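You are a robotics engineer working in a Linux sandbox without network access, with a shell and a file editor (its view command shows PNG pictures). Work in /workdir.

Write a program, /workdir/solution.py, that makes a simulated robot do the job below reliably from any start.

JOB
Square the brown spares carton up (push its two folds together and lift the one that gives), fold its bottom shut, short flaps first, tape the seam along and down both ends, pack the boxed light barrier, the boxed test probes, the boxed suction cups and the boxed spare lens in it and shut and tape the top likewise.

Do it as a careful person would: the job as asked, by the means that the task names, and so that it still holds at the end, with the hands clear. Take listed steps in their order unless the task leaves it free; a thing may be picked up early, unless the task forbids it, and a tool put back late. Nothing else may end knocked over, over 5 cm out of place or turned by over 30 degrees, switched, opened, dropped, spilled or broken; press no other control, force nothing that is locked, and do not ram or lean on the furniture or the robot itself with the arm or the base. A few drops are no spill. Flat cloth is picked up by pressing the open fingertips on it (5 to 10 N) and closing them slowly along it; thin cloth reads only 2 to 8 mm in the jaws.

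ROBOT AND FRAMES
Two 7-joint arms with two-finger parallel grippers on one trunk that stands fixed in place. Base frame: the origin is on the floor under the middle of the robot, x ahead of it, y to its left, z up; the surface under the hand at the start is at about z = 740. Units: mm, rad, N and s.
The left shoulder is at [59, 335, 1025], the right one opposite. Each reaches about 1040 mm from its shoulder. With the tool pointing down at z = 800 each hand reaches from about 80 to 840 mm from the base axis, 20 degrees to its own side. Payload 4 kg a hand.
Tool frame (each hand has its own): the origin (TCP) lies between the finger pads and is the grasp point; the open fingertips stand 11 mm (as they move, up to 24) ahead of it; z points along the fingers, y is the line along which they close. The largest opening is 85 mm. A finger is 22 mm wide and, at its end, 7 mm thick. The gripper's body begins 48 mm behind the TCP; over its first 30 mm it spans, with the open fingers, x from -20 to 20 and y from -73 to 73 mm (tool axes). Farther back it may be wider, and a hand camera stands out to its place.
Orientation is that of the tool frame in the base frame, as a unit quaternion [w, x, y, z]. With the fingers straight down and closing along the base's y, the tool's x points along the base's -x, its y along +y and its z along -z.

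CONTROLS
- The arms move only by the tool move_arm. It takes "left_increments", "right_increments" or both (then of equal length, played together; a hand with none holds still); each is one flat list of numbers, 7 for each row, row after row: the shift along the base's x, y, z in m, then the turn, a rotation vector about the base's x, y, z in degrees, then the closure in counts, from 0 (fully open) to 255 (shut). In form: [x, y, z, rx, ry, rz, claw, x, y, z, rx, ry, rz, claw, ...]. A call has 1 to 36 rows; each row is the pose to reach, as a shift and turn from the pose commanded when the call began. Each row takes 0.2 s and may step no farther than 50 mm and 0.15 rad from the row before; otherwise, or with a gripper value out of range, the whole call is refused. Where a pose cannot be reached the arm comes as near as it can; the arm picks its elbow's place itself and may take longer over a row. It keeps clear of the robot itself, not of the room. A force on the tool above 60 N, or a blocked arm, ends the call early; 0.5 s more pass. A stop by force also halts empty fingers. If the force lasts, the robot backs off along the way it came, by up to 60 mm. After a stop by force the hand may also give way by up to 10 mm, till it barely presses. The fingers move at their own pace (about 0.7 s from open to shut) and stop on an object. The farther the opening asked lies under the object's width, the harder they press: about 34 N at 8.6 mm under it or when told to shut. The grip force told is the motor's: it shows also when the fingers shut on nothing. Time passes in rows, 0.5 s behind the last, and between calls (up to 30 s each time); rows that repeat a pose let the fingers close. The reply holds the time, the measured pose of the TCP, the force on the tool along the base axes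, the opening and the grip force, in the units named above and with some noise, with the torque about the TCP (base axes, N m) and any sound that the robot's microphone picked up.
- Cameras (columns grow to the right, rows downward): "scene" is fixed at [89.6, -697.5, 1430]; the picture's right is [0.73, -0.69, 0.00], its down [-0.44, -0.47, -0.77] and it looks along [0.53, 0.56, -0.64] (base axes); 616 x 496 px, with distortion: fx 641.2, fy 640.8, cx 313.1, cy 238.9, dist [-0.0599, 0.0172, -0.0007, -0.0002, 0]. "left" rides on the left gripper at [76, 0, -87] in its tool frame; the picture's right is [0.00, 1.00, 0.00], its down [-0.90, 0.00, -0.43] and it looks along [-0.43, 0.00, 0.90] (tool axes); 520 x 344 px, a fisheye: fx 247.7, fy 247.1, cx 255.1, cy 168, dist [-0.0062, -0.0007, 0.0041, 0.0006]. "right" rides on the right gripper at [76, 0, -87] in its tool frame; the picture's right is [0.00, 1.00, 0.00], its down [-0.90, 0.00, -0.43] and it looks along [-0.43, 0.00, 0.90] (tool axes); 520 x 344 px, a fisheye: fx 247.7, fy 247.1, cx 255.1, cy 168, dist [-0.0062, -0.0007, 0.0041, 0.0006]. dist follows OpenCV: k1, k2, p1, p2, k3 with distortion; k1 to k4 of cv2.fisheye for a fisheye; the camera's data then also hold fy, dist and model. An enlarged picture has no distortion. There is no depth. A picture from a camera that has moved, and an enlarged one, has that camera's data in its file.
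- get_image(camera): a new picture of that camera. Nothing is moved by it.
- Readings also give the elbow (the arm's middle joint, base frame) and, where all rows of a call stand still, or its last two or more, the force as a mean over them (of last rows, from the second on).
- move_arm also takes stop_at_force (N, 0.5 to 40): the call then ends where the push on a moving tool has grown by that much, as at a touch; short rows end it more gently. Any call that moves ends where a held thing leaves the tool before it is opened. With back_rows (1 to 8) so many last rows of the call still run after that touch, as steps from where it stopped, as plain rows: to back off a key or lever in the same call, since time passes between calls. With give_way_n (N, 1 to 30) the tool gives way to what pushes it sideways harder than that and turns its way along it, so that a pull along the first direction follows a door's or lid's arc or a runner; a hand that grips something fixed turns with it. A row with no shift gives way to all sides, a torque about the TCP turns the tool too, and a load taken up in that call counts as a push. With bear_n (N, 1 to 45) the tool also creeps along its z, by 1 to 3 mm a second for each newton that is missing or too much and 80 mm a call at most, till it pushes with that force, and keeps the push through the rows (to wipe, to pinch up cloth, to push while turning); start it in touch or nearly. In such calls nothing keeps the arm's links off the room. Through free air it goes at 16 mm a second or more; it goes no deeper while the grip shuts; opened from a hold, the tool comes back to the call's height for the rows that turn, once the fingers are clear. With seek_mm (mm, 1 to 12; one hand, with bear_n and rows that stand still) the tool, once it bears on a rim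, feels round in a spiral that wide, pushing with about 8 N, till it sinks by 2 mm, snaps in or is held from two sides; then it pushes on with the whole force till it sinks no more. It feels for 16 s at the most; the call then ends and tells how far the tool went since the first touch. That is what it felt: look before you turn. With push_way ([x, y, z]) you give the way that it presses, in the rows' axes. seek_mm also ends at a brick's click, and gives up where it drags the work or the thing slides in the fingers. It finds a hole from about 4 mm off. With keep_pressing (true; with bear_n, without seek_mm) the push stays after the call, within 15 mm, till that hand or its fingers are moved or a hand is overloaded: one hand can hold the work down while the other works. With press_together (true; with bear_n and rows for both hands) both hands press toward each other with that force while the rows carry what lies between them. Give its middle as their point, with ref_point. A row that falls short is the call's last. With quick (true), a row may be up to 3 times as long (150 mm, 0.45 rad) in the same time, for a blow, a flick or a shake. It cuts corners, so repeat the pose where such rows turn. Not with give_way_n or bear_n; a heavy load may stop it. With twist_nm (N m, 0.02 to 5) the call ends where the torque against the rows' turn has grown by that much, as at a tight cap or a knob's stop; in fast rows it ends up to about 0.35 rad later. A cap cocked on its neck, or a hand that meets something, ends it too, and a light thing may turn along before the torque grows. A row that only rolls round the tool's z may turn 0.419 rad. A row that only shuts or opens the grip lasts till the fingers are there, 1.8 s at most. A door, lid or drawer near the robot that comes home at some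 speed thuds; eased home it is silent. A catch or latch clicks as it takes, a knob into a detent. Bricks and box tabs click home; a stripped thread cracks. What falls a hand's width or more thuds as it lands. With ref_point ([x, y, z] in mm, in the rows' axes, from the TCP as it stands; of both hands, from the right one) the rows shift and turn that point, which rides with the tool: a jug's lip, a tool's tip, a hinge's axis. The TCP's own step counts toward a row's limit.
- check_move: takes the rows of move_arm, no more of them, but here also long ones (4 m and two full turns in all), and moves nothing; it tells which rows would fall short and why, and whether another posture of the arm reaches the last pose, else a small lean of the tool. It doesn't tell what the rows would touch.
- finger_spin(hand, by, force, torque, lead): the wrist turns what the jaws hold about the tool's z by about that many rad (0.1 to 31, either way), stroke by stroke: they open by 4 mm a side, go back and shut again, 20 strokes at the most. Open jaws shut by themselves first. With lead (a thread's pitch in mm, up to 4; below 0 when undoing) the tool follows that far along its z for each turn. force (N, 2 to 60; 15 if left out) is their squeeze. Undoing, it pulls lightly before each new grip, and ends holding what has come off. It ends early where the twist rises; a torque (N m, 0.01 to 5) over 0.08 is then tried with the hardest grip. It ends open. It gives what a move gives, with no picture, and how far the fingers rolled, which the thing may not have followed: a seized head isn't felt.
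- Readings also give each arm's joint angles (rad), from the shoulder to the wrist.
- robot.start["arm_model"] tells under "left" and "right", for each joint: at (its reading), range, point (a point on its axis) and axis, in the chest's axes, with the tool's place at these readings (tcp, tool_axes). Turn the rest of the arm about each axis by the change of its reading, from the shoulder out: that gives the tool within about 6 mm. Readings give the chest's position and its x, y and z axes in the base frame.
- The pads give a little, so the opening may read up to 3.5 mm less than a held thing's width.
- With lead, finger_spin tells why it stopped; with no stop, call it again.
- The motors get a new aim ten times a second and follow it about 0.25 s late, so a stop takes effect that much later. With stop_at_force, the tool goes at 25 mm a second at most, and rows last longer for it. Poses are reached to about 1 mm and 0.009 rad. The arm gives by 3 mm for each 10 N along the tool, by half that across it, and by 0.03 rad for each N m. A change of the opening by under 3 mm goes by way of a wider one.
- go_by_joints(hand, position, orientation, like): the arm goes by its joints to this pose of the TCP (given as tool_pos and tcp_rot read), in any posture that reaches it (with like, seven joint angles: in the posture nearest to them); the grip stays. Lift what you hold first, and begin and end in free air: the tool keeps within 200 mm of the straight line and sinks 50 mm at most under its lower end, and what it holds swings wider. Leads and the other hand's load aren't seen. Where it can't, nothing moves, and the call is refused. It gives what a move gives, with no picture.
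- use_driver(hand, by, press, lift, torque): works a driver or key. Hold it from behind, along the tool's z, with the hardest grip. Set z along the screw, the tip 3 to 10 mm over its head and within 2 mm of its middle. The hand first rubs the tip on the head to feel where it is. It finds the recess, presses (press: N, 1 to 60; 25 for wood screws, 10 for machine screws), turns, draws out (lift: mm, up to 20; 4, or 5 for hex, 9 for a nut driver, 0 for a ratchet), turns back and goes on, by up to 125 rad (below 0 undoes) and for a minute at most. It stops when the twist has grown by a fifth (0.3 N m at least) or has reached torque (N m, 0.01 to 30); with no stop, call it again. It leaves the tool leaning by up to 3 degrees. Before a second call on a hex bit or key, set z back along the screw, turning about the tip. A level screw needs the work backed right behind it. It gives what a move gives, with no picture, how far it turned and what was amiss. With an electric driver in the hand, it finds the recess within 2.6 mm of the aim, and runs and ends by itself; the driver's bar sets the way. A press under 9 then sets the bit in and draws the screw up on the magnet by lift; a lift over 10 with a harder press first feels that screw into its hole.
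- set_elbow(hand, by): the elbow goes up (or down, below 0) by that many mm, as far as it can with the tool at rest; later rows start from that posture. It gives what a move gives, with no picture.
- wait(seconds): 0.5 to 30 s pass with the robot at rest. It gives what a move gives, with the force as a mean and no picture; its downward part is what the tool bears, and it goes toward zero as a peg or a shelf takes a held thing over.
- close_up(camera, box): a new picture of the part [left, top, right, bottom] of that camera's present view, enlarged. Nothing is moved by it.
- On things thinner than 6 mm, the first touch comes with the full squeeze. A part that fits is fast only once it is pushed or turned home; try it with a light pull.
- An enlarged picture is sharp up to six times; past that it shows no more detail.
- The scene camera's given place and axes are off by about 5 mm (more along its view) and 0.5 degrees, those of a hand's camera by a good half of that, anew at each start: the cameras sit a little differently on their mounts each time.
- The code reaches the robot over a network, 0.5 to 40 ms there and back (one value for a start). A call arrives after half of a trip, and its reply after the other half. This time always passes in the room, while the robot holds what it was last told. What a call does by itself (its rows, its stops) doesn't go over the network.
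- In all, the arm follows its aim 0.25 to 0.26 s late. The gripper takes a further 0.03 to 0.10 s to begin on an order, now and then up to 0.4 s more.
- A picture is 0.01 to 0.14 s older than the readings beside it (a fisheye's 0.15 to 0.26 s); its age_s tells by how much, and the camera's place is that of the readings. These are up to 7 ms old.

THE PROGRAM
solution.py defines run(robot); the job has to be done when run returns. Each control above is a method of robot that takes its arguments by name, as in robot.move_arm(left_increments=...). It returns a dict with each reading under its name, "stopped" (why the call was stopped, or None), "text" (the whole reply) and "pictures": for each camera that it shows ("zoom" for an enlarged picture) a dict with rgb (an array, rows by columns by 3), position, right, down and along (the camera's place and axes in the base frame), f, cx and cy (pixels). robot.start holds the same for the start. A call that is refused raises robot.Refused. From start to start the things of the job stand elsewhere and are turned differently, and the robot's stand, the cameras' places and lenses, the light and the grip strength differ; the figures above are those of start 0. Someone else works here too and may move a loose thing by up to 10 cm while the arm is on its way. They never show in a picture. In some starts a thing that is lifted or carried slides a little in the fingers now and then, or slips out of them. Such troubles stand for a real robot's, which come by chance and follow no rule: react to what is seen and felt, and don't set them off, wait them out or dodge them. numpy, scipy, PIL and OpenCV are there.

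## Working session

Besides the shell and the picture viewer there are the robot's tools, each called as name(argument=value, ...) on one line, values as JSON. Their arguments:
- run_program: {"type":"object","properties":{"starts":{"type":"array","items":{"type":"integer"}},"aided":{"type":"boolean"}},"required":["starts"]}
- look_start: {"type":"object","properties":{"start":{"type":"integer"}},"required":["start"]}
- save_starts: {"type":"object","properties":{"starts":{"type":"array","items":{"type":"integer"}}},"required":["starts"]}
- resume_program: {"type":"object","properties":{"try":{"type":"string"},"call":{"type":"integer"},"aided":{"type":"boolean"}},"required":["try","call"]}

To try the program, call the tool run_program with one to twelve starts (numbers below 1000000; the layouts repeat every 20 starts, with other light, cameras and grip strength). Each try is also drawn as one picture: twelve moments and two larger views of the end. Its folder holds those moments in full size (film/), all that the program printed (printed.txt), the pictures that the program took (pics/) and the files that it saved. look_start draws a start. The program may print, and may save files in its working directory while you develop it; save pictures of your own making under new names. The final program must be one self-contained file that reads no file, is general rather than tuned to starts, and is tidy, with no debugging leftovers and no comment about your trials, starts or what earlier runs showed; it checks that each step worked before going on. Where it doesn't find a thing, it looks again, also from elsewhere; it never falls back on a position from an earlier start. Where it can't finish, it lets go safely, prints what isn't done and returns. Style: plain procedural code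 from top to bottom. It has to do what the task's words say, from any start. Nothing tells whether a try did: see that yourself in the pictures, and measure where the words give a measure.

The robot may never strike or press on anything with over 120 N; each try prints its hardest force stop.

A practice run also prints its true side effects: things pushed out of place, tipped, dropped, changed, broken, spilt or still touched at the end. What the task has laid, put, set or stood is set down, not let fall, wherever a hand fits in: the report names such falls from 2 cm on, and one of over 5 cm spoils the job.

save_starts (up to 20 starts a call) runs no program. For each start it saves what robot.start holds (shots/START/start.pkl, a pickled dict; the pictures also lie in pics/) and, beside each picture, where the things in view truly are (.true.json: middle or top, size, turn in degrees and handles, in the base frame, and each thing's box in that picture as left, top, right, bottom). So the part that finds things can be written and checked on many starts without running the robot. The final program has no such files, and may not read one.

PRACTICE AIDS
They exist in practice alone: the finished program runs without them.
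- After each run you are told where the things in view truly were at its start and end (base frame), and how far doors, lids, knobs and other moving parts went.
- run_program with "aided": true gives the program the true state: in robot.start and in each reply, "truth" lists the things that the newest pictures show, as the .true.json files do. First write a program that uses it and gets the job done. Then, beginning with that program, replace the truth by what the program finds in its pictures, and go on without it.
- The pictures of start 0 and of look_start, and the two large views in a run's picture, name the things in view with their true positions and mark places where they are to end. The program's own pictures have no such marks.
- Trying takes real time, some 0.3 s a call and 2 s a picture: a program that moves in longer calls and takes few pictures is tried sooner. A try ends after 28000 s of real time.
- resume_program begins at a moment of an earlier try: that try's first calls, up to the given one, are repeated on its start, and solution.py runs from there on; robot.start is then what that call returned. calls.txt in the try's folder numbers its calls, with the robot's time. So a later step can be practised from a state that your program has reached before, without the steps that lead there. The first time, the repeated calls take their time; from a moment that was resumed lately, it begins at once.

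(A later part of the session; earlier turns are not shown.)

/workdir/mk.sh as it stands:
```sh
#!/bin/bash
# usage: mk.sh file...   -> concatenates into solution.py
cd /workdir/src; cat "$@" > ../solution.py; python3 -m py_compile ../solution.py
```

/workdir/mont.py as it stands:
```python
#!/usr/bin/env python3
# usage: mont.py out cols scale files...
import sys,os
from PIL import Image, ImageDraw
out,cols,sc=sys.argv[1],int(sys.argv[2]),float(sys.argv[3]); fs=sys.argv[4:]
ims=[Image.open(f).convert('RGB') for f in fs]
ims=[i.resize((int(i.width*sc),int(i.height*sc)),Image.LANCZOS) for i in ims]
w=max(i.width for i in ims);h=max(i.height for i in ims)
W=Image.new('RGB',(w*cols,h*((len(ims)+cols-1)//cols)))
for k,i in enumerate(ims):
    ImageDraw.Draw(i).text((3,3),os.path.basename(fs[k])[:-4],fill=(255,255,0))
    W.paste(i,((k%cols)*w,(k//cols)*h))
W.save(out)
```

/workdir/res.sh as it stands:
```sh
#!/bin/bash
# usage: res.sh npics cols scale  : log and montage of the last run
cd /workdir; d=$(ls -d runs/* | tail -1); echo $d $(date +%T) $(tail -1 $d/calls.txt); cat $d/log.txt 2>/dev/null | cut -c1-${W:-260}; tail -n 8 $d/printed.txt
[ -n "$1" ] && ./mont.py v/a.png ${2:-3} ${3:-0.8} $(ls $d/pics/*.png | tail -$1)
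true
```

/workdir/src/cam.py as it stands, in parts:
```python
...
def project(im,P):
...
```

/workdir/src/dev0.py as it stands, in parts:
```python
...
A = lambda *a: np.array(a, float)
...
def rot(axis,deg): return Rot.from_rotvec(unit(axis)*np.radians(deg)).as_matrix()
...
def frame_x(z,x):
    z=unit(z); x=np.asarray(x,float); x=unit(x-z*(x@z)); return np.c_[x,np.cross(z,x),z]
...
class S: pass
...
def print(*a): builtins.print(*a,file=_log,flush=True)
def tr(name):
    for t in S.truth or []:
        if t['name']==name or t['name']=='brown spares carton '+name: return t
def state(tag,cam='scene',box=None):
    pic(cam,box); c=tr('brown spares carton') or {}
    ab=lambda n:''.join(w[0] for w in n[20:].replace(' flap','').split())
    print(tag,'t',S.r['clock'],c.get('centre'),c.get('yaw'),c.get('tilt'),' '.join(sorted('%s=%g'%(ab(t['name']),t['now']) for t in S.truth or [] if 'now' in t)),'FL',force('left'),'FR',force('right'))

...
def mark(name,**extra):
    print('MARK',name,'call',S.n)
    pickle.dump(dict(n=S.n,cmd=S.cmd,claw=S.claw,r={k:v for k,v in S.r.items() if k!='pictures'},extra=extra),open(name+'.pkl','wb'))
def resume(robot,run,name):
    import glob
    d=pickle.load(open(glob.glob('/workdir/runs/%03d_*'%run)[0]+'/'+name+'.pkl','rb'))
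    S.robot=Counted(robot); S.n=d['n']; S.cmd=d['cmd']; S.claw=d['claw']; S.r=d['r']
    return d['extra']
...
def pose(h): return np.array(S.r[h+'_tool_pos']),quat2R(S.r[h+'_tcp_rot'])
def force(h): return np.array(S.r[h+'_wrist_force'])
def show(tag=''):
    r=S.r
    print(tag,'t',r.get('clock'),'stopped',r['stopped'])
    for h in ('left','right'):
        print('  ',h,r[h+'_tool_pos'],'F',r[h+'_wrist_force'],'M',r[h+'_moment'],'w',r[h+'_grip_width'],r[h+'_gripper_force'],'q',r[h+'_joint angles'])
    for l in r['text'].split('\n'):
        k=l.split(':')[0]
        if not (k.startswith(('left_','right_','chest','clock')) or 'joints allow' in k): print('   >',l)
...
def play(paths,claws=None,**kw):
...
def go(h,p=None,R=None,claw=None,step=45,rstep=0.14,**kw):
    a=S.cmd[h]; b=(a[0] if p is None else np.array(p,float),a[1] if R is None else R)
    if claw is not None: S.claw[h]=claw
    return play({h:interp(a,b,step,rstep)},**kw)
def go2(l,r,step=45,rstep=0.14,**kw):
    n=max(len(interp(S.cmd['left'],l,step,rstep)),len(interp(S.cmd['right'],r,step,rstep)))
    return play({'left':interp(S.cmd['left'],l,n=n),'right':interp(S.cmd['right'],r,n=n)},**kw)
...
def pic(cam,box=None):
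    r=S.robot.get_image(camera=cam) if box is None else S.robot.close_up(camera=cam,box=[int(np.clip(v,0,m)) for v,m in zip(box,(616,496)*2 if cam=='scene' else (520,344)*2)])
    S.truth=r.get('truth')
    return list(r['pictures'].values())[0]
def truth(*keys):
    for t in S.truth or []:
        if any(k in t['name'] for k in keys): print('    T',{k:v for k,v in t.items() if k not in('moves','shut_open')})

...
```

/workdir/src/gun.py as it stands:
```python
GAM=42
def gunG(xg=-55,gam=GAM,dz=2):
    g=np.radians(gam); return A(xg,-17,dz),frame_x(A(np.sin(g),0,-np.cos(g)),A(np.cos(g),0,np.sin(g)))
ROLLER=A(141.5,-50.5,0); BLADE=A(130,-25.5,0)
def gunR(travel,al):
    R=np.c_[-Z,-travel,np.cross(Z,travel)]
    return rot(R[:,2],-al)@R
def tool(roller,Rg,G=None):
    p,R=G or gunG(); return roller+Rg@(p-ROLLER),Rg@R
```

View /workdir/v/a.png

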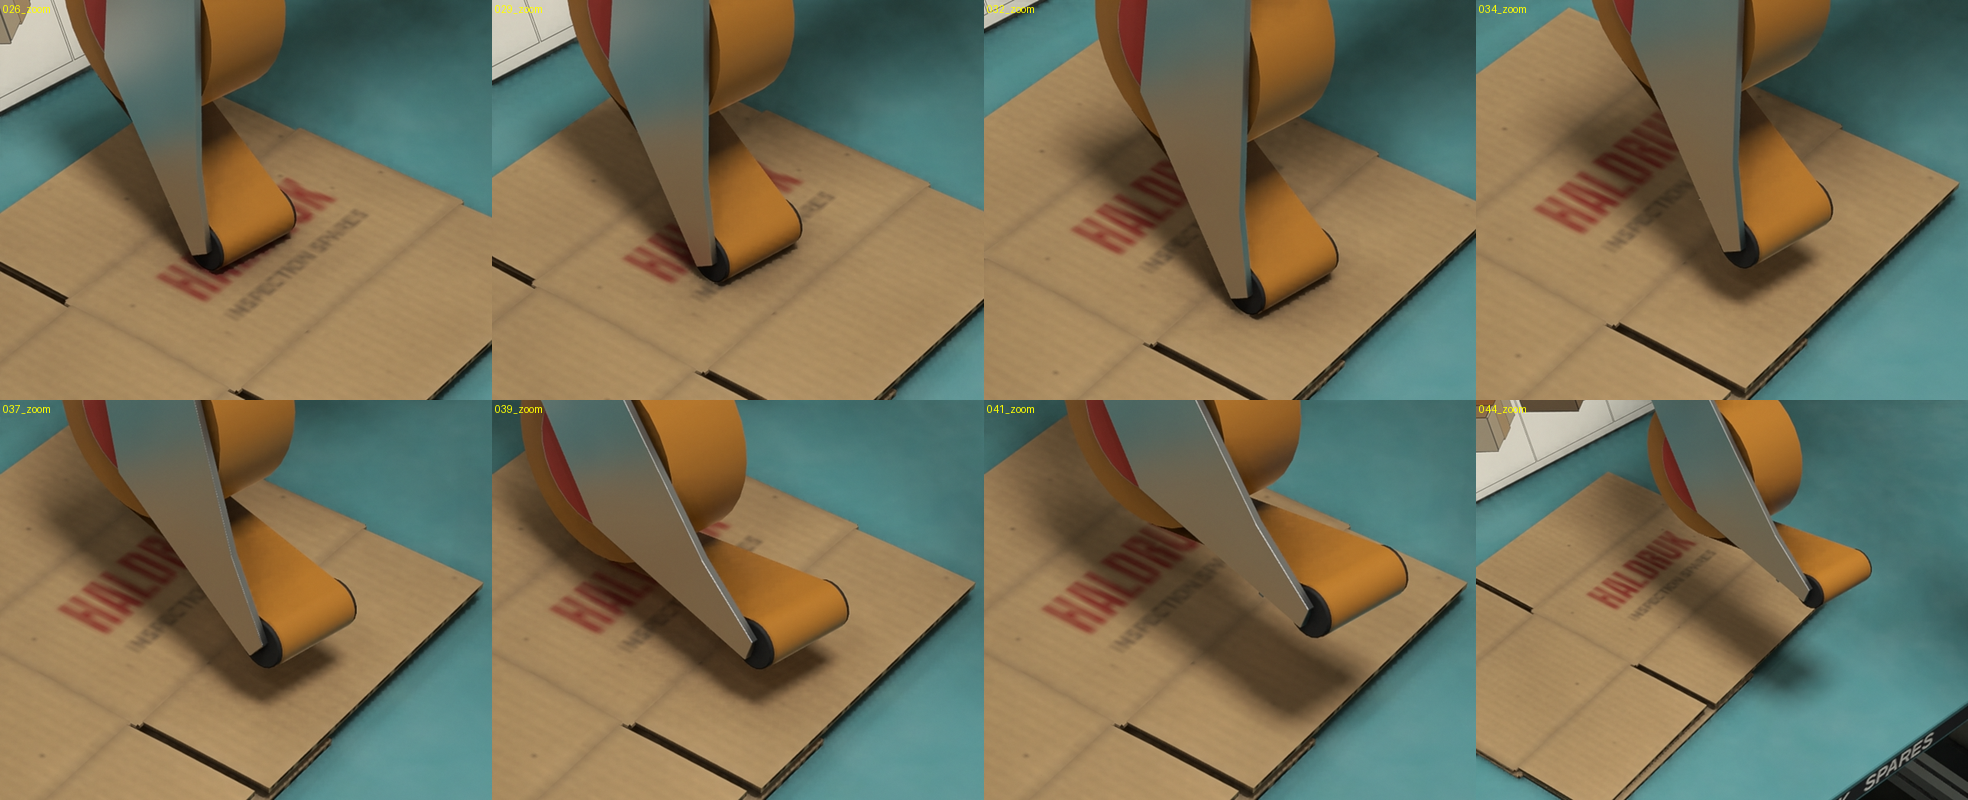

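```bash
cd /workdir; cat > src/g2.py <<'E'
def run(robot):
    resume(robot,14,'up'); S.loose=False
    cam=pic('scene')
    def z(P,h=70):
        uv=project(cam,P); pic('scene',[*(uv-h),*(uv+h)]); truth('strip')
    w=rot(Z,11)@X; c=A(447,-142,0)
    def T(x,zz,al): return tool(c+w*x+Z*zz,gunR(-w,al))
    for al,deep,x0,x1 in ((0,3,20,-20),(0,9,20,-20),(-40,4,20,-20),(34,4,20,-20),(0,4,-20,20)):
        go('right',*T(x0,790,al))
        go('right',*T(x0,735,al),stop_at_force=4)
        z0=pose('right')[0][2]-T(0,0,al)[0][2]; print('z0',z0)
        go('right',*T(x0,z0-deep,al),step=8); S.r=S.robot.wait(seconds=1); print(al,deep,force('right'))
        go('right',*T(x1,z0-deep,al),step=5); print(force('right')); z(c+Z*770); mark('m%d_%d'%(al,deep))
        go('right',*T(x1,790,al),step=8); show()
    z(c+Z*770)
E
./mk.sh dev0.py kin.py cam.py gun.py g2.py
```

```text
(no output)
```

resume_program(try="runs/014_start4", call=17, aided=true)

```text
start 4: the program ran to its end; ended at 75 s after 37 calls; force stops 0; side effects: sp gun is still touched; picture: runs/017_start4/film.png
truly, at the start (base frame, mm): brown spares carton middle [453.0, -171.0, 742.0], turned -79.0 degrees; boxed light barrier middle [315.0, 10.0, 756.0], turned -53.0 degrees; brown spares carton inside top [409.0, -180.0, 813.0], turned -79.0 degrees; boxed test probes middle [457.0, 158.0, 753.0], turned 103.0 degrees; boxed suction cups middle [507.0, 37.0, 757.0], turned -11.0 degrees; boxed spare lens middle [637.0, 83.0, 760.0], turned -53.0 degrees; brown spares carton back wall middle [479.0, -309.0, 751.0], turned to 178.0 degrees (shut 90.0, open 0.0); brown spares carton back top flap middle [564.0, -292.0, 751.0], turned to 0.0 degrees (shut 90.0, open 0.0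); brown spares carton back bottom flap middle [394.0, -325.0, 751.0], turned to 0.0 degrees (shut 90.0, open 0.0); brown spares carton left wall middle [447.0, -142.0, 748.0], turned to 2.0 degrees (shut 90.0, open 0.0); brown spares carton front top flap middle [537.0, -155.0, 742.0], turned to 0.0 degrees (shut 90.0, open 0.0); brown spares carton left top flap middle [528.0, -126.0, 748.0], turned to 0.0 degrees (shut 90.0, open 0.0); brown spares carton front bottom flap middle [368.0, -188.0, 742.0], turned to 0.0 degrees (shut 90.0, open 0.0); brown spares carton left bottom flap middle [366.0, -157.0, 748.0], turned to 0.0 degrees (shut 90.0, open 0.0); leaflet middle [764.0, -337.0, 873.0], turned -87.0 degrees; cream tape roll middle [330.0, 260.0, 764.0], turned -90.0 degrees
truly, at the end (base frame, mm): brown spares carton middle [452.0, -171.0, 742.0], turned -79.0 degrees; boxed light barrier middle [315.0, 10.0, 756.0], turned -53.0 degrees; brown spares carton inside top [409.0, -180.0, 813.0], turned -79.0 degrees; boxed test probes middle [457.0, 158.0, 753.0], turned 103.0 degrees; boxed suction cups middle [507.0, 37.0, 757.0], turned -11.0 degrees; boxed spare lens middle [637.0, 83.0, 760.0], turned -53.0 degrees; red tape gun middle [516.0, -128.0, 932.0], turned 179.0 degrees; brown spares carton left top flap middle [528.0, -126.0, 748.0], turned to 0.0 degrees (shut 90.0, open 0.0); brown spares carton left wall middle [447.0, -142.0, 748.0], turned to 2.0 degrees (shut 90.0, open 0.0); brown spares carton front top flap middle [537.0, -155.0, 742.0], turned to 0.1 degrees (shut 90.0, open 0.0); brown spares carton left bottom flap middle [366.0, -157.0, 748.0], turned to 0.0 degrees (shut 90.0, open 0.0); brown spares carton front bottom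 flap middle [368.0, -188.0, 742.0], turned to 0.1 degrees (shut 90.0, open 0.0); brown spares carton back top flap middle [564.0, -292.0, 751.0], turned to 0.0 degrees (shut 90.0, open 0.0); brown spares carton back wall middle [479.0, -309.0, 751.0], turned to 178.0 degrees (shut 90.0, open 0.0); brown spares carton back bottom flap middle [394.0, -325.0, 751.0], turned to 0.0 degrees (shut 90.0, open 0.0); cream tape roll middle [330.0, 260.0, 764.0], turned -90.0 degrees
truly, parts that move: brown spares carton back wall turns from 90 (shut) to 0 (open) degrees: 178 at the start, 178 to 178 on the way, 178 at the end; brown spares carton back top flap turns from 90 (shut) to 0 (open) degrees: 0 at the start, 0 to 0 on the way, 0 at the end; brown spares carton back bottom flap turns from 90 (shut) to 0 (open) degrees: 0 at the start, 0 to 0 on the way, 0 at the end; brown spares carton left wall turns from 90 (shut) to 0 (open) degrees: 2 at the start, 2 to 2 on the way, 2 at the end; brown spares carton front top flap turns from 90 (shut) to 0 (open) degrees: 0 at the start, 0 to 0.1 on the way, 0.1 at the end; brown spares carton left top flap turns from 90 (shut) to 0 (open) degrees: 0 at the start, 0 to 0 on the way, 0 at the end; brown spares carton front bottom flap turns from 90 (shut) to 0 (open) degrees: 0 at the start, 0 to 0.1 on the way, 0.1 at the end; brown spares carton left bottom flap turns from 90 (shut) to 0 (open) degrees: 0 at the start, 0 to 0 on the way, 0 at the end
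```

```bash
cd /workdir; ./res.sh 6 3 0.9 | grep -v '   left\|tape roll'
```

```text
runs/017_start4 03:44:20 54 74.8 s close_up
z0 762.8
0 3 [-0.8 -0.3  2.8]
[0.  1.4 2.2]
MARK m0_3 call 24
 t 33.5 stopped None
   right [459.9, -140.7, 987.6] F [0.3, -0.3, -4.8] M [-0.03, 0.1, 0.01] w 22.2 28.6 q [0.031, 0.503, 0.168, 1.759, -0.89, 1.36, -0.826]
z0 763.1
0 9 [ 0.4  1.7 13.9]
[ 1.   1.3 14.4]
MARK m0_9 call 31
 t 42.8 stopped None
   right [460.9, -142.5, 986.0] F [-0.1, -0.4, -3.7] M [-0.06, 0.07, -0.03] w 22.2 27.5 q [0.021, 0.503, 0.159, 1.761, -0.887, 1.353, -0.831]
z0 761.8388820026217
-40 4 [-0.9  0.5  4.3]
   ! right hand out of reach, approached as far as the arm can: row 5 (row 5: joint 4 at its end (1 is at the shoulder); short by 7.0 mm and 0.0 rad)
[0.3 0.7 1. ]
MARK m-40_4 call 38
 t 53.1 stopped None
   right [353.3, -163.9, 962.6] F [-0.3, -0.1, -4.4] M [-0.08, 0.26, -0.02] w 21.9 28.0 q [-1.292, 0.878, -1.433, 2.492, -0.653, 0.194, -0.346]
z0 758.9270792592043
34 4 [0.8 1.5 3.2]
[1.3 0.7 3.3]
MARK m34_4 call 45
 t 65.2 stopped None
   right [563.2, -120.3, 934.4] F [-1.0, 0.2, -4.5] M [-0.03, -0.12, -0.01] w 21.9 27.8 q [-0.168, 1.122, -0.497, 0.881, -0.396, 1.702, -1.777]
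z0 762.1
0 4 [0.3 0.4 5.4]
[-1.1  0.2  6.5]
MARK m0_4 call 52
 t 74.8 stopped None
   right [499.3, -133.8, 986.7] F [0.1, 0.0, -3.6] M [-0.05, 0.06, -0.03] w 21.9 27.8 q [-0.476, 0.679, -0.675, 1.607, -0.483, 1.108, -1.227]
```

View /workdir/v/a.png

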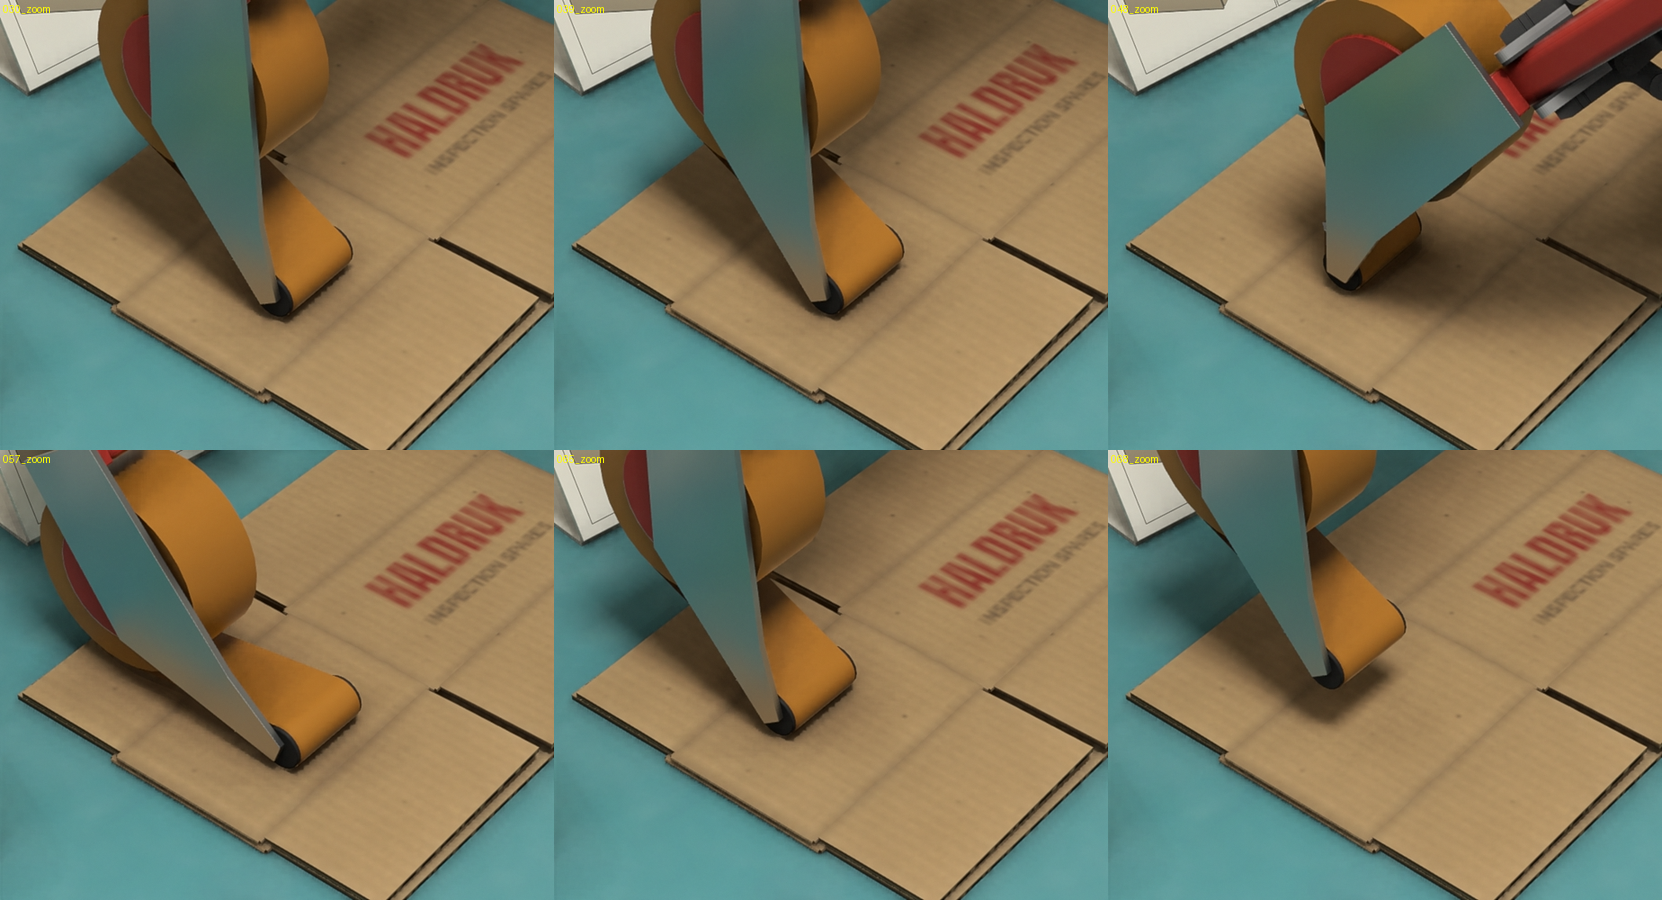

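```bash
cd /workdir; cat runs/012_start4/log.txt | cut -c1-250
cat > src/f1.py <<'E'
def cone(C,Rc,s,nang,half,phi=45,tip=11):
    "Rc: rotation applied to the grasp; u=Rc[:,1]"
    n=rot(Y,nang)@-Z; f=np.radians(phi); z=-s*Y*np.cos(f)+n*np.sin(f); x=s*Y*np.sin(f)+n*np.cos(f)
    return C+Rc@(s*Y*half-tip*z+11*x),Rc@frame_x(z,x)
def run(robot):
    resume(robot,12,'th140'); S.loose=True
    c=A(453,-171,740); a=np.radians(11); w=A(np.cos(a),np.sin(a),0); u=A(-np.sin(a),np.cos(a),0)
    RL=frame_x(-Z,u); RR=frame_x(-Z,-u)
    def at(th,pre):
        t=np.radians(th); d=np.sqrt(200**2+140**2+2*200*140*np.cos(t)); Aa=np.degrees(np.arcsin(140*np.sin(t)/d)); B=th-Aa
        tilt=np.clip(th-45,0,None)*0.75      # front wall slopes down to the right
        psi=np.radians(Aa-tilt); dv=-u*np.cos(psi)+Z*np.sin(psi)
        CL=c+u*(100-(340-d*np.cos(psi))/2*np.clip((th-45)/45,0,1))+Z*(4+200*np.sin(np.radians(tilt))+np.clip(th-45,0,20)*0.5); CR=CL+d*dv
        ll=max(0,th-tilt+30-90); lr=max(0,tilt+30-90, -np.degrees(psi)*0.5)
        Rl=rot(w,-ll)@RL; Rr=rot(w,lr)@RR
        return (CL+rot(w,-ll)@(u*11+Z*18)+dv*pre,Rl),(CR+rot(w,lr)@(-u*11+Z*13)-dv*pre,Rr)
    S.r=S.robot.wait(seconds=15)
    ps=[at(t,1) for t in np.linspace(140,70,20)[1:]]
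    play({'left':[p[0] for p in ps],'right':[p[1] for p in ps]})
    l,r=S.cmd['left'],S.cmd['right']
    go2((l[0]+u*40,l[1]),(r[0]-u*30,r[1]),step=8)
    state('free'); t=tr('brown spares carton'); th=np.radians(tr('left wall')['now'])
    Rc=rot(Z,t['yaw']+90); C=A(*t['centre'][:2],742)+Rc@A(0,-68*np.cos(th),68*np.sin(th)); print(C)
    S.claw['left']=S.claw['right']=0
    l,r=S.cmd['left'],S.cmd['right']
    go2((l[0]+Z*120,l[1]),(r[0]+Z*60,r[1]))
    G=lambda C,na,half:(cone(C,Rc,1,na,half),cone(C,Rc,-1,na,half))
    go2(*G(C+Z*90,-45,160)); show(); go2(*G(C,-45,135)); show(); state('pre'); mark('pre',C=C,Rc=Rc)
    go2(*G(C+Z*4,-45,94),step=4); show(); state('squeezed'); mark('sq',C=C,Rc=Rc)
    C2=A(C[0],C[1],895)
    go2(*G(C2,-45,94),step=15); state('lifted')
    ps=[G(C2,na,94) for na in np.linspace(-45,45,16)[1:]]
    play({'left':[p[0] for p in ps],'right':[p[1] for p in ps]}); show(); state('turned')
    C3=A(C[0],C[1],862)
    go2(*G(C3,45,94),step=8); state('down'); mark('down',C=C3,Rc=Rc)
    go2(*G(C3,45,135),step=4); show(); state('standing'); mark('standing',C=C3,Rc=Rc)
E
./mk.sh dev0.py kin.py cam.py gun.py f1.py
```

```text
push t 16.7 [455.0, -173.0, 742.0] -79.0 0 bb=0 bt=0 bw=176.7 fb=0.1 ft=0 lb=0 lt=0 lw=3.3 FL [-8.7 32.6 10.8] FR [  7.1 -30.3   0.8]
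 t 16.7 stopped None
   left [435.7, -64.7, 761.4] F [-8.7, 32.6, 10.8] M [0.44, 0.16, -0.53] w 56.0 3.5 q [1.314, 1.094, 0.984, 1.459, -0.929, 1.138, -1.918]
   right [501.4, -418.3, 765.5] F [7.1, -30.3, 0.8] M [-0.48, 0.28, 0.16] w 55.3 0.0 q [0.478, 0.979, 1.063, 1.89, -1.049, 0.927, -0.3]
MARK push call 8
  (left the tool) 19.9
th 90 t 25.6 [459.0, -204.0, 805.0] -79.0 37 bb=0 bt=0 bw=83 fb=0.1 ft=0 lb=0 lt=0 lw=97 rb=-0 rw=97 FL [-0.6  1.  -0.7] FR [-0.1 -2.   0.7]
MARK th90 call 15
th 120 t 28.0 [457.0, -212.0, 832.0] -84.0 59 bb=0 bt=0 bw=53.6 fb=0.1 ft=0 lb=0 lt=0 lw=126.4 rb=-0 rw=126.4 FL [ 0.7  1.6 -0.7] FR [ 0.3 -2.2 -1.4]
MARK th120 call 17
th 140 t 30.9 [459.0, -205.0, 854.0] -93.0 76 bb=0 bt=0 bw=45 fb=0.1 ft=0 lb=0 lt=0 lw=135.1 rb=-0 rw=135.1 FL [-6.6 20.7 12. ] FR [  6.4 -20.9 -13.3]
MARK th140 call 19
  (left the tool) 32.1
back 110 t 33.6 [455.0, -204.0, 826.0] -84.0 53 bb=0 bt=0 bw=67.9 fb=0.1 ft=0.2 lb=0 lt=0 lw=112.1 rb=-0 rw=112.1 FL [0.6 1.2 0.2] FR [ 0.4 -0.8 -0.8]
back 90 t 35.1 [455.0, -199.0, 803.0] -79.0 38 bb=0 bt=0 bw=115.3 fb=0.1 ft=0.2 lb=0 lt=0 lw=64.7 rb=-0 rw=64.7 FL [ 0.4  0.3 -0.3] FR [0.5 0.2 0.2]
back 80 t 36.7 [454.0, -190.0, 787.0] -79.0 27 bb=0 bt=0 bw=115.3 fb=0.1 ft=0.2 lb=0 lt=0 lw=64.7 rb=-0 rw=64.7 FL [ 0.6  0.1 -0.3] FR [ 0.2 -1.1  0.3]
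back 70 t 38.2 [449.0, -175.0, 742.0] -79.0 0 bb=0 bt=0 bw=112 fb=0.2 ft=0.2 lb=0 lt=0 lw=68 rb=-0 FL [-1.  -0.2 -0.2] FR [ 0.1 -0.4 -0.4]
back 60 t 39.8 [449.0, -175.0, 742.0] -79.0 0 bb=0 bt=0 bw=112 fb=0.2 ft=0.2 lb=0 lt=0 lw=68 rb=-0 FL [-0.6 -0.6  0.3] FR [0.3 0.3 0.5]
```

resume_program(try="runs/012_start4", call=19, aided=true)

```text
start 4: the program ran to its end; ended at 71 s after 19 calls; force stops 0; side effects: none; picture: runs/018_start4/film.png
truly, at the start (base frame, mm): brown spares carton middle [453.0, -171.0, 742.0], turned -79.0 degrees; boxed light barrier middle [315.0, 10.0, 756.0], turned -53.0 degrees; brown spares carton inside top [409.0, -180.0, 813.0], turned -79.0 degrees; boxed test probes middle [457.0, 158.0, 753.0], turned 103.0 degrees; boxed suction cups middle [507.0, 37.0, 757.0], turned -11.0 degrees; boxed spare lens middle [637.0, 83.0, 760.0], turned -53.0 degrees; brown spares carton back wall middle [479.0, -309.0, 751.0], turned to 178.0 degrees (shut 90.0, open 0.0); brown spares carton back top flap middle [564.0, -292.0, 751.0], turned to 0.0 degrees (shut 90.0, open 0.0); brown spares carton back bottom flap middle [394.0, -325.0, 751.0], turned to 0.0 degrees (shut 90.0, open 0.0); brown spares carton left wall middle [447.0, -142.0, 748.0], turned to 2.0 degrees (shut 90.0, open 0.0); brown spares carton front top flap middle [537.0, -155.0, 742.0], turned to 0.0 degrees (shut 90.0, open 0.0); brown spares carton left top flap middle [528.0, -126.0, 748.0], turned to 0.0 degrees (shut 90.0, open 0.0); brown spares carton front bottom flap middle [368.0, -188.0, 742.0], turned to 0.0 degrees (shut 90.0, open 0.0); brown spares carton left bottom flap middle [366.0, -157.0, 748.0], turned to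 0.0 degrees (shut 90.0, open 0.0); leaflet middle [764.0, -337.0, 873.0], turned -87.0 degrees; cream tape roll middle [330.0, 260.0, 764.0], turned -90.0 degrees
truly, at the end (base frame, mm): brown spares carton middle [471.0, -155.0, 840.0], turned -88.0 degrees; boxed light barrier middle [315.0, 10.0, 756.0], turned -53.0 degrees; brown spares carton inside top [429.0, -226.0, 858.0], turned -88.0 degrees; boxed test probes middle [457.0, 158.0, 753.0], turned 103.0 degrees; boxed suction cups middle [507.0, 37.0, 757.0], turned -11.0 degrees; boxed spare lens middle [637.0, 83.0, 760.0], turned -53.0 degrees; brown spares carton back wall middle [476.0, -298.0, 841.0], turned to 104.1 degrees (shut 90.0, open 0.0); brown spares carton back top flap middle [562.0, -295.0, 841.0], turned to 0.0 degrees (shut 90.0, open 0.0); brown spares carton front bottom flap middle [384.0, -158.0, 840.0], turned to 0.1 degrees (shut 90.0, open 0.0); brown spares carton back bottom flap middle [390.0, -302.0, 841.0], turned to 0.0 degrees (shut 90.0, open 0.0); brown spares carton front top flap middle [557.0, -152.0, 840.0], turned to 0.0 degrees (shut 90.0, open 0.0); brown spares carton left wall middle [472.0, -202.0, 939.0], turned to 75.9 degrees (shut 90.0, open 0.0); brown spares carton left bottom flap middle [390.0, -206.0, 939.0], turned to 0.0 degrees (shut 90.0, open 0.0); brown spares carton right wall middle [474.0, -251.0, 742.0], turned to 75.9 degrees (shut 90.0, open 0.0); brown spares carton right top flap middle [557.0, -248.0, 742.0], turned to 1.0 degrees (shut 90.0, open 0.0); brown spares carton left top flap middle [555.0, -199.0, 939.0], turned to 0.0 degrees (shut 90.0, open 0.0)
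truly, parts that move: brown spares carton back wall turns from 90 (shut) to 0 (open) degrees: 178 at the start, 45 to 178 on the way, 104.1 at the end; brown spares carton back top flap turns from 90 (shut) to 0 (open) degrees: 0 at the start, 0 to 0 on the way, 0 at the end; brown spares carton back bottom flap turns from 90 (shut) to 0 (open) degrees: 0 at the start, 0 to 0 on the way, 0 at the end; brown spares carton left wall turns from 90 (shut) to 0 (open) degrees: 2 at the start, 2 to 135 on the way, 75.9 at the end; brown spares carton front top flap turns from 90 (shut) to 0 (open) degrees: 0 at the start, 0 to 0 on the way, 0 at the end; brown spares carton left top flap turns from 90 (shut) to 0 (open) degrees: 0 at the start, 0 to 0 on the way, 0 at the end; brown spares carton front bottom flap turns from 90 (shut) to 0 (open) degrees: 0 at the start, 0 to 0.1 on the way, 0.1 at the end; brown spares carton left bottom flap turns from 90 (shut) to 0 (open) degrees: 0 at the start, 0 to 0 on the way, 0 at the end
```

```bash
cd /workdir; ./res.sh 7 4 0.8
```

```text
runs/018_start4 03:49:01 38 71.0 s get_image
  (left the tool) 47.8
free t 52.8 [462.0, -201.0, 840.0] -79.0 76 bb=0 bt=0 bw=104.4 fb=0.1 ft=0 lb=0 lt=0 lw=75.6 rb=-0 rw=75.6 FL [-0.4 -0.4  0.1] FR [ 0.5  0.3 -0.3]
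[ 465.2 -217.6  807.9]
 t 57.4 stopped None
   left [431.5, -46.2, 898.2] F [-0.3, 0.0, 0.6] M [0.0, -0.02, 0.0] w 85.4 0.0 q [0.508, 0.67, -0.412, 2.457, -0.218, -1.025, -1.89]
   right [498.6, -389.8, 898.0] F [0.4, -0.2, 0.2] M [0.01, 0.02, -0.02] w 85.4 0.1 q [-0.314, 0.866, 0.67, 1.873, -1.267, 1.679, 0.625]
 t 58.6 stopped None
   left [436.7, -69.6, 806.9] F [-0.5, 0.8, 0.0] M [0.0, 0.0, 0.0] w 85.4 0.2 q [0.585, 1.0, -0.36, 2.375, -0.173, -1.278, -1.883]
   right [493.6, -364.8, 806.6] F [-0.6, 0.1, -0.6] M [0.0, 0.0, 0.02] w 85.4 0.1 q [-0.309, 1.056, 0.604, 1.93, -1.388, 1.604, 0.819]
pre t 58.6 [463.0, -190.0, 840.0] -81.0 75 bb=0 bt=0 bw=104.9 fb=0.1 ft=0 lt=0 lw=75.1 rb=0.1 rw=75.1 FL [-0.5  0.8  0. ] FR [-0.6  0.1 -0.6]
MARK pre call 28
 t 61.3 stopped None
   left [443.8, -111.7, 811.2] F [-0.6, 0.6, 0.2] M [0.02, -0.04, 0.01] w 85.4 0.1 q [0.639, 0.976, -0.387, 2.26, -0.262, -1.161, -1.848]
   right [486.0, -324.9, 812.0] F [0.6, -0.7, -1.0] M [0.01, 0.02, -0.01] w 85.4 0.1 q [-0.248, 1.018, 0.579, 2.037, -1.429, 1.553, 0.857]
squeezed t 61.3 [471.0, -153.0, 839.0] -88.0 75 bb=0 bt=0 bw=105.4 fb=0.1 ft=0 lb=0 lw=74.6 rb=0.1 rt=1 rw=74.6 FL [-0.6  0.6  0.2] FR [ 0.6 -0.7 -1. ]
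MARK sq call 30
lifted t 63.1 [471.0, -153.0, 839.0] -88.0 75 bb=0 bt=0 bw=105.4 fb=0.1 ft=0 lb=0 lt=0 lw=74.6 rt=1 rw=74.6 FL [-0.1 -0.1  0.5] FR [-0.1 -0.3  0.4]
 t 66.7 stopped None
   left [445.2, -111.1, 894.9] F [-0.1, 0.4, -0.1] M [0.02, 0.01, 0.03] w 85.4 0.1 q [-0.105, 1.133, -0.929, 1.518, -0.347, 0.756, -2.265]
   right [486.3, -325.6, 894.6] F [0.0, 0.3, -0.2] M [0.03, 0.0, 0.01] w 85.4 0.0 q [-0.175, 1.117, 0.278, 1.014, -0.604, 2.051, -1.271]
turned t 66.7 [471.0, -155.0, 840.0] -88.0 76 bb=0 bt=0 bw=104.1 fb=0.1 ft=0 lb=0 lt=0 lw=75.9 rb=0.1 rw=75.9 FL [-0.1  0.4 -0.1] FR [ 0.   0.3 -0.2]
down t 68.2 [471.0, -155.0, 840.0] -88.0 76 bb=0 bt=0 bw=104.1 fb=0.1 ft=0 lb=0 lt=0 lw=75.9 rb=0.1 rw=75.9 FL [-0.4 -1.5 -0.2] FR [0.5 0.5 0.1]
MARK down call 36
 t 71.0 stopped None
   left [437.4, -70.6, 861.6] F [0.8, -0.7, 0.5] M [0.03, -0.02, 0.01] w 85.4 0.0 q [-0.19, 1.173, -0.913, 1.606, -0.339, 0.726, -2.169]
   right [494.3, -365.3, 861.8] F [1.1, -0.1, -0.1] M [-0.01, -0.01, -0.02] w 85.4 0.1 q [-0.279, 1.208, 0.168, 0.894, -0.511, 2.053, -1.285]
standing t 71.0 [471.0, -155.0, 840.0] -88.0 76 bb=0 bt=0 bw=104.1 fb=0.1 ft=0 lb=0 lt=0 lw=75.9 rb=0.1 rw=75.9 FL [ 0.8 -0.7  0.5] FR [ 1.1 -0.1 -0.1]
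MARK standing call 38
```

View /workdir/v/a.png

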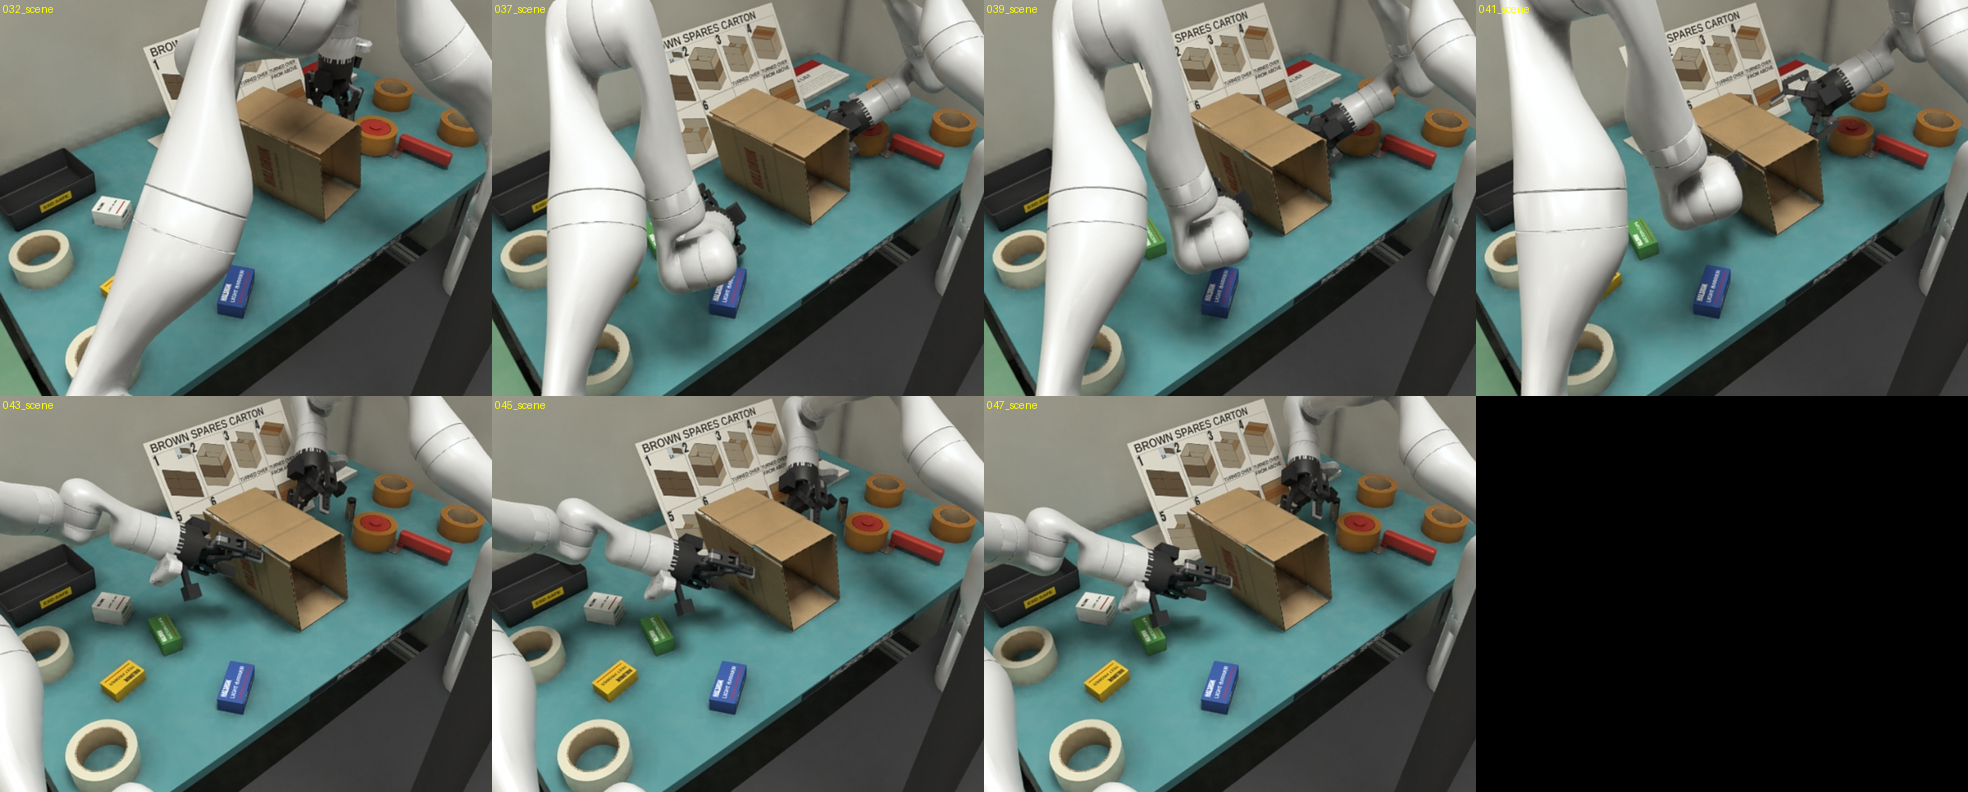

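```bash
cd /workdir; cat > src/f1.py <<'E'
def cone(C,Rc,s,nang,half,phi=45,tip=11):
    "Rc: rotation applied to the grasp; u=Rc[:,1]"
    n=rot(Y,nang)@-Z; f=np.radians(phi); z=-s*Y*np.cos(f)+n*np.sin(f); x=s*Y*np.sin(f)+n*np.cos(f)
    return C+Rc@(s*Y*half-tip*z+11*x),Rc@frame_x(z,x)
def both(ps,**kw): return play({'left':[p[0] for p in ps],'right':[p[1] for p in ps]},**kw)
def run(robot):
    resume(robot,12,'th90'); S.loose=True
    c=A(453,-171,740); a=np.radians(11); w=A(np.cos(a),np.sin(a),0); u=A(-np.sin(a),np.cos(a),0)
    RL=frame_x(-Z,u); RR=frame_x(-Z,-u)
    def at(th,pre,tilt=None,up=10):
        t=np.radians(th); d=np.sqrt(200**2+140**2+2*200*140*np.cos(t)); Aa=np.degrees(np.arcsin(140*np.sin(t)/d)); B=th-Aa
        if tilt is None: tilt=Aa
        psi=np.radians(Aa-tilt); dv=-u*np.cos(psi)+Z*np.sin(psi)
        CL=c+u*(100-(340-d*np.cos(psi))/2)+Z*(4+200*np.sin(np.radians(tilt))+up); CR=CL+d*dv
        ll=max(0,th-tilt+30-90); lr=-np.degrees(psi)*0.5
        Rl=rot(w,-ll)@RL; Rr=rot(w,lr)@RR
        return (CL+rot(w,-ll)@(u*11+Z*18)+dv*pre,Rl),(CR+rot(w,lr)@(-u*11+Z*13)-dv*pre,Rr)
    go2(*at(90,4),step=5)
    both([at(t,4) for t in np.linspace(90,132,15)[1:]]); state('132'); mark('132')
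    for k in range(2): S.r=S.robot.wait(seconds=30); state('held')
    both([at(t,4) for t in np.linspace(132,95,15)[1:]]); state('95')
    both([at(95,4,tl,up) for tl,up in zip(np.linspace(36,4,15),np.linspace(10,0,15))]); state('low')
    l,r=S.cmd['left'],S.cmd['right']
    go2((l[0]+u*20,l[1]),(r[0]-u*50,r[1]),step=8)
    state('free'); t=tr('brown spares carton'); th=np.radians(tr('left wall')['now'])
    Rc=rot(Z,t['yaw']+90); C=A(*t['centre'][:2],742)+Rc@A(0,-68*np.cos(th),68*np.sin(th)); print(C)
    S.claw['left']=S.claw['right']=0
    l,r=S.cmd['left'],S.cmd['right']
    go2((l[0]+Z*120+u*20,l[1]),(r[0]+Z*60,r[1]))
    G=lambda C,na,half:(cone(C,Rc,1,na,half),cone(C,Rc,-1,na,half))
    go2(*G(C+Z*90,-45,160)); show(); go2(*G(C,-45,135)); show(); state('pre'); mark('pre',C=C,Rc=Rc)
    go2(*G(C+Z*2,-45,94),step=4); show(); state('squeezed'); mark('sq',C=C,Rc=Rc)
    C2=A(C[0],C[1],895)
    go2(*G(C2,-45,94),step=15); state('lifted')
    both([G(C2,na,94) for na in np.linspace(-45,45,16)[1:]]); show(); state('turned')
    C3=A(C[0],C[1],862)
    go2(*G(C3,45,94),step=8); state('down'); mark('down',C=C3,Rc=Rc)
    go2(*G(C3,45,135),step=4); show(); state('standing'); mark('standing',C=C3,Rc=Rc)
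E
./mk.sh dev0.py kin.py cam.py gun.py f1.py
```

```text
(no output)
```

resume_program(try="runs/012_start4", call=15, aided=true)

```text
start 4: the program ran to its end; ended at 118 s after 27 calls; force stops 0; side effects: none; picture: runs/019_start4/film.png
truly, at the start (base frame, mm): brown spares carton middle [453.0, -171.0, 742.0], turned -79.0 degrees; boxed light barrier middle [315.0, 10.0, 756.0], turned -53.0 degrees; brown spares carton inside top [409.0, -180.0, 813.0], turned -79.0 degrees; boxed test probes middle [457.0, 158.0, 753.0], turned 103.0 degrees; boxed suction cups middle [507.0, 37.0, 757.0], turned -11.0 degrees; boxed spare lens middle [637.0, 83.0, 760.0], turned -53.0 degrees; brown spares carton back wall middle [479.0, -309.0, 751.0], turned to 178.0 degrees (shut 90.0, open 0.0); brown spares carton back top flap middle [564.0, -292.0, 751.0], turned to 0.0 degrees (shut 90.0, open 0.0); brown spares carton back bottom flap middle [394.0, -325.0, 751.0], turned to 0.0 degrees (shut 90.0, open 0.0); brown spares carton left wall middle [447.0, -142.0, 748.0], turned to 2.0 degrees (shut 90.0, open 0.0); brown spares carton front top flap middle [537.0, -155.0, 742.0], turned to 0.0 degrees (shut 90.0, open 0.0); brown spares carton left top flap middle [528.0, -126.0, 748.0], turned to 0.0 degrees (shut 90.0, open 0.0); brown spares carton front bottom flap middle [368.0, -188.0, 742.0], turned to 0.0 degrees (shut 90.0, open 0.0); brown spares carton left bottom flap middle [366.0, -157.0, 748.0], turned to 0.0 degrees (shut 90.0, open 0.0); leaflet middle [764.0, -337.0, 873.0], turned -87.0 degrees; cream tape roll middle [330.0, 260.0, 764.0], turned -90.0 degrees
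truly, at the end (base frame, mm): brown spares carton middle [475.0, -186.0, 840.0], turned -88.0 degrees; boxed light barrier middle [315.0, 10.0, 756.0], turned -53.0 degrees; brown spares carton inside top [433.0, -258.0, 857.0], turned -88.0 degrees; boxed test probes middle [457.0, 158.0, 753.0], turned 103.0 degrees; boxed suction cups middle [507.0, 37.0, 757.0], turned -11.0 degrees; boxed spare lens middle [637.0, 83.0, 760.0], turned -53.0 degrees; brown spares carton back wall middle [480.0, -330.0, 841.0], turned to 103.7 degrees (shut 90.0, open 0.0); brown spares carton back top flap middle [566.0, -327.0, 841.0], turned to 0.0 degrees (shut 90.0, open 0.0); brown spares carton front bottom flap middle [388.0, -190.0, 840.0], turned to 0.1 degrees (shut 90.0, open 0.0); brown spares carton back bottom flap middle [394.0, -333.0, 841.0], turned to 0.0 degrees (shut 90.0, open 0.0); brown spares carton front top flap middle [561.0, -183.0, 840.0], turned to 0.0 degrees (shut 90.0, open 0.0); brown spares carton left wall middle [477.0, -234.0, 940.0], turned to 76.3 degrees (shut 90.0, open 0.0); brown spares carton right wall middle [478.0, -282.0, 742.0], turned to 76.3 degrees (shut 90.0, open 0.0); brown spares carton left bottom flap middle [394.0, -238.0, 940.0], turned to 0.0 degrees (shut 90.0, open 0.0); brown spares carton right top flap middle [561.0, -279.0, 742.0], turned to 0.0 degrees (shut 90.0, open 0.0); red tape gun middle [445.0, -570.0, 769.0], turned 20.0 degrees
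truly, parts that move: brown spares carton back wall turns from 90 (shut) to 0 (open) degrees: 178 at the start, 46.4 to 178 on the way, 103.7 at the end; brown spares carton back top flap turns from 90 (shut) to 0 (open) degrees: 0 at the start, 0 to 0 on the way, 0 at the end; brown spares carton back bottom flap turns from 90 (shut) to 0 (open) degrees: 0 at the start, 0 to 0 on the way, 0 at the end; brown spares carton left wall turns from 90 (shut) to 0 (open) degrees: 2 at the start, 2 to 133.6 on the way, 76.3 at the end; brown spares carton front top flap turns from 90 (shut) to 0 (open) degrees: 0 at the start, 0 to 0 on the way, 0 at the end; brown spares carton left top flap turns from 90 (shut) to 0 (open) degrees: 0 at the start, 0 to 0 on the way, 0 at the end; brown spares carton front bottom flap turns from 90 (shut) to 0 (open) degrees: 0 at the start, 0 to 0.1 on the way, 0.1 at the end; brown spares carton left bottom flap turns from 90 (shut) to 0 (open) degrees: 0 at the start, 0 to 0 on the way, 0 at the end
```

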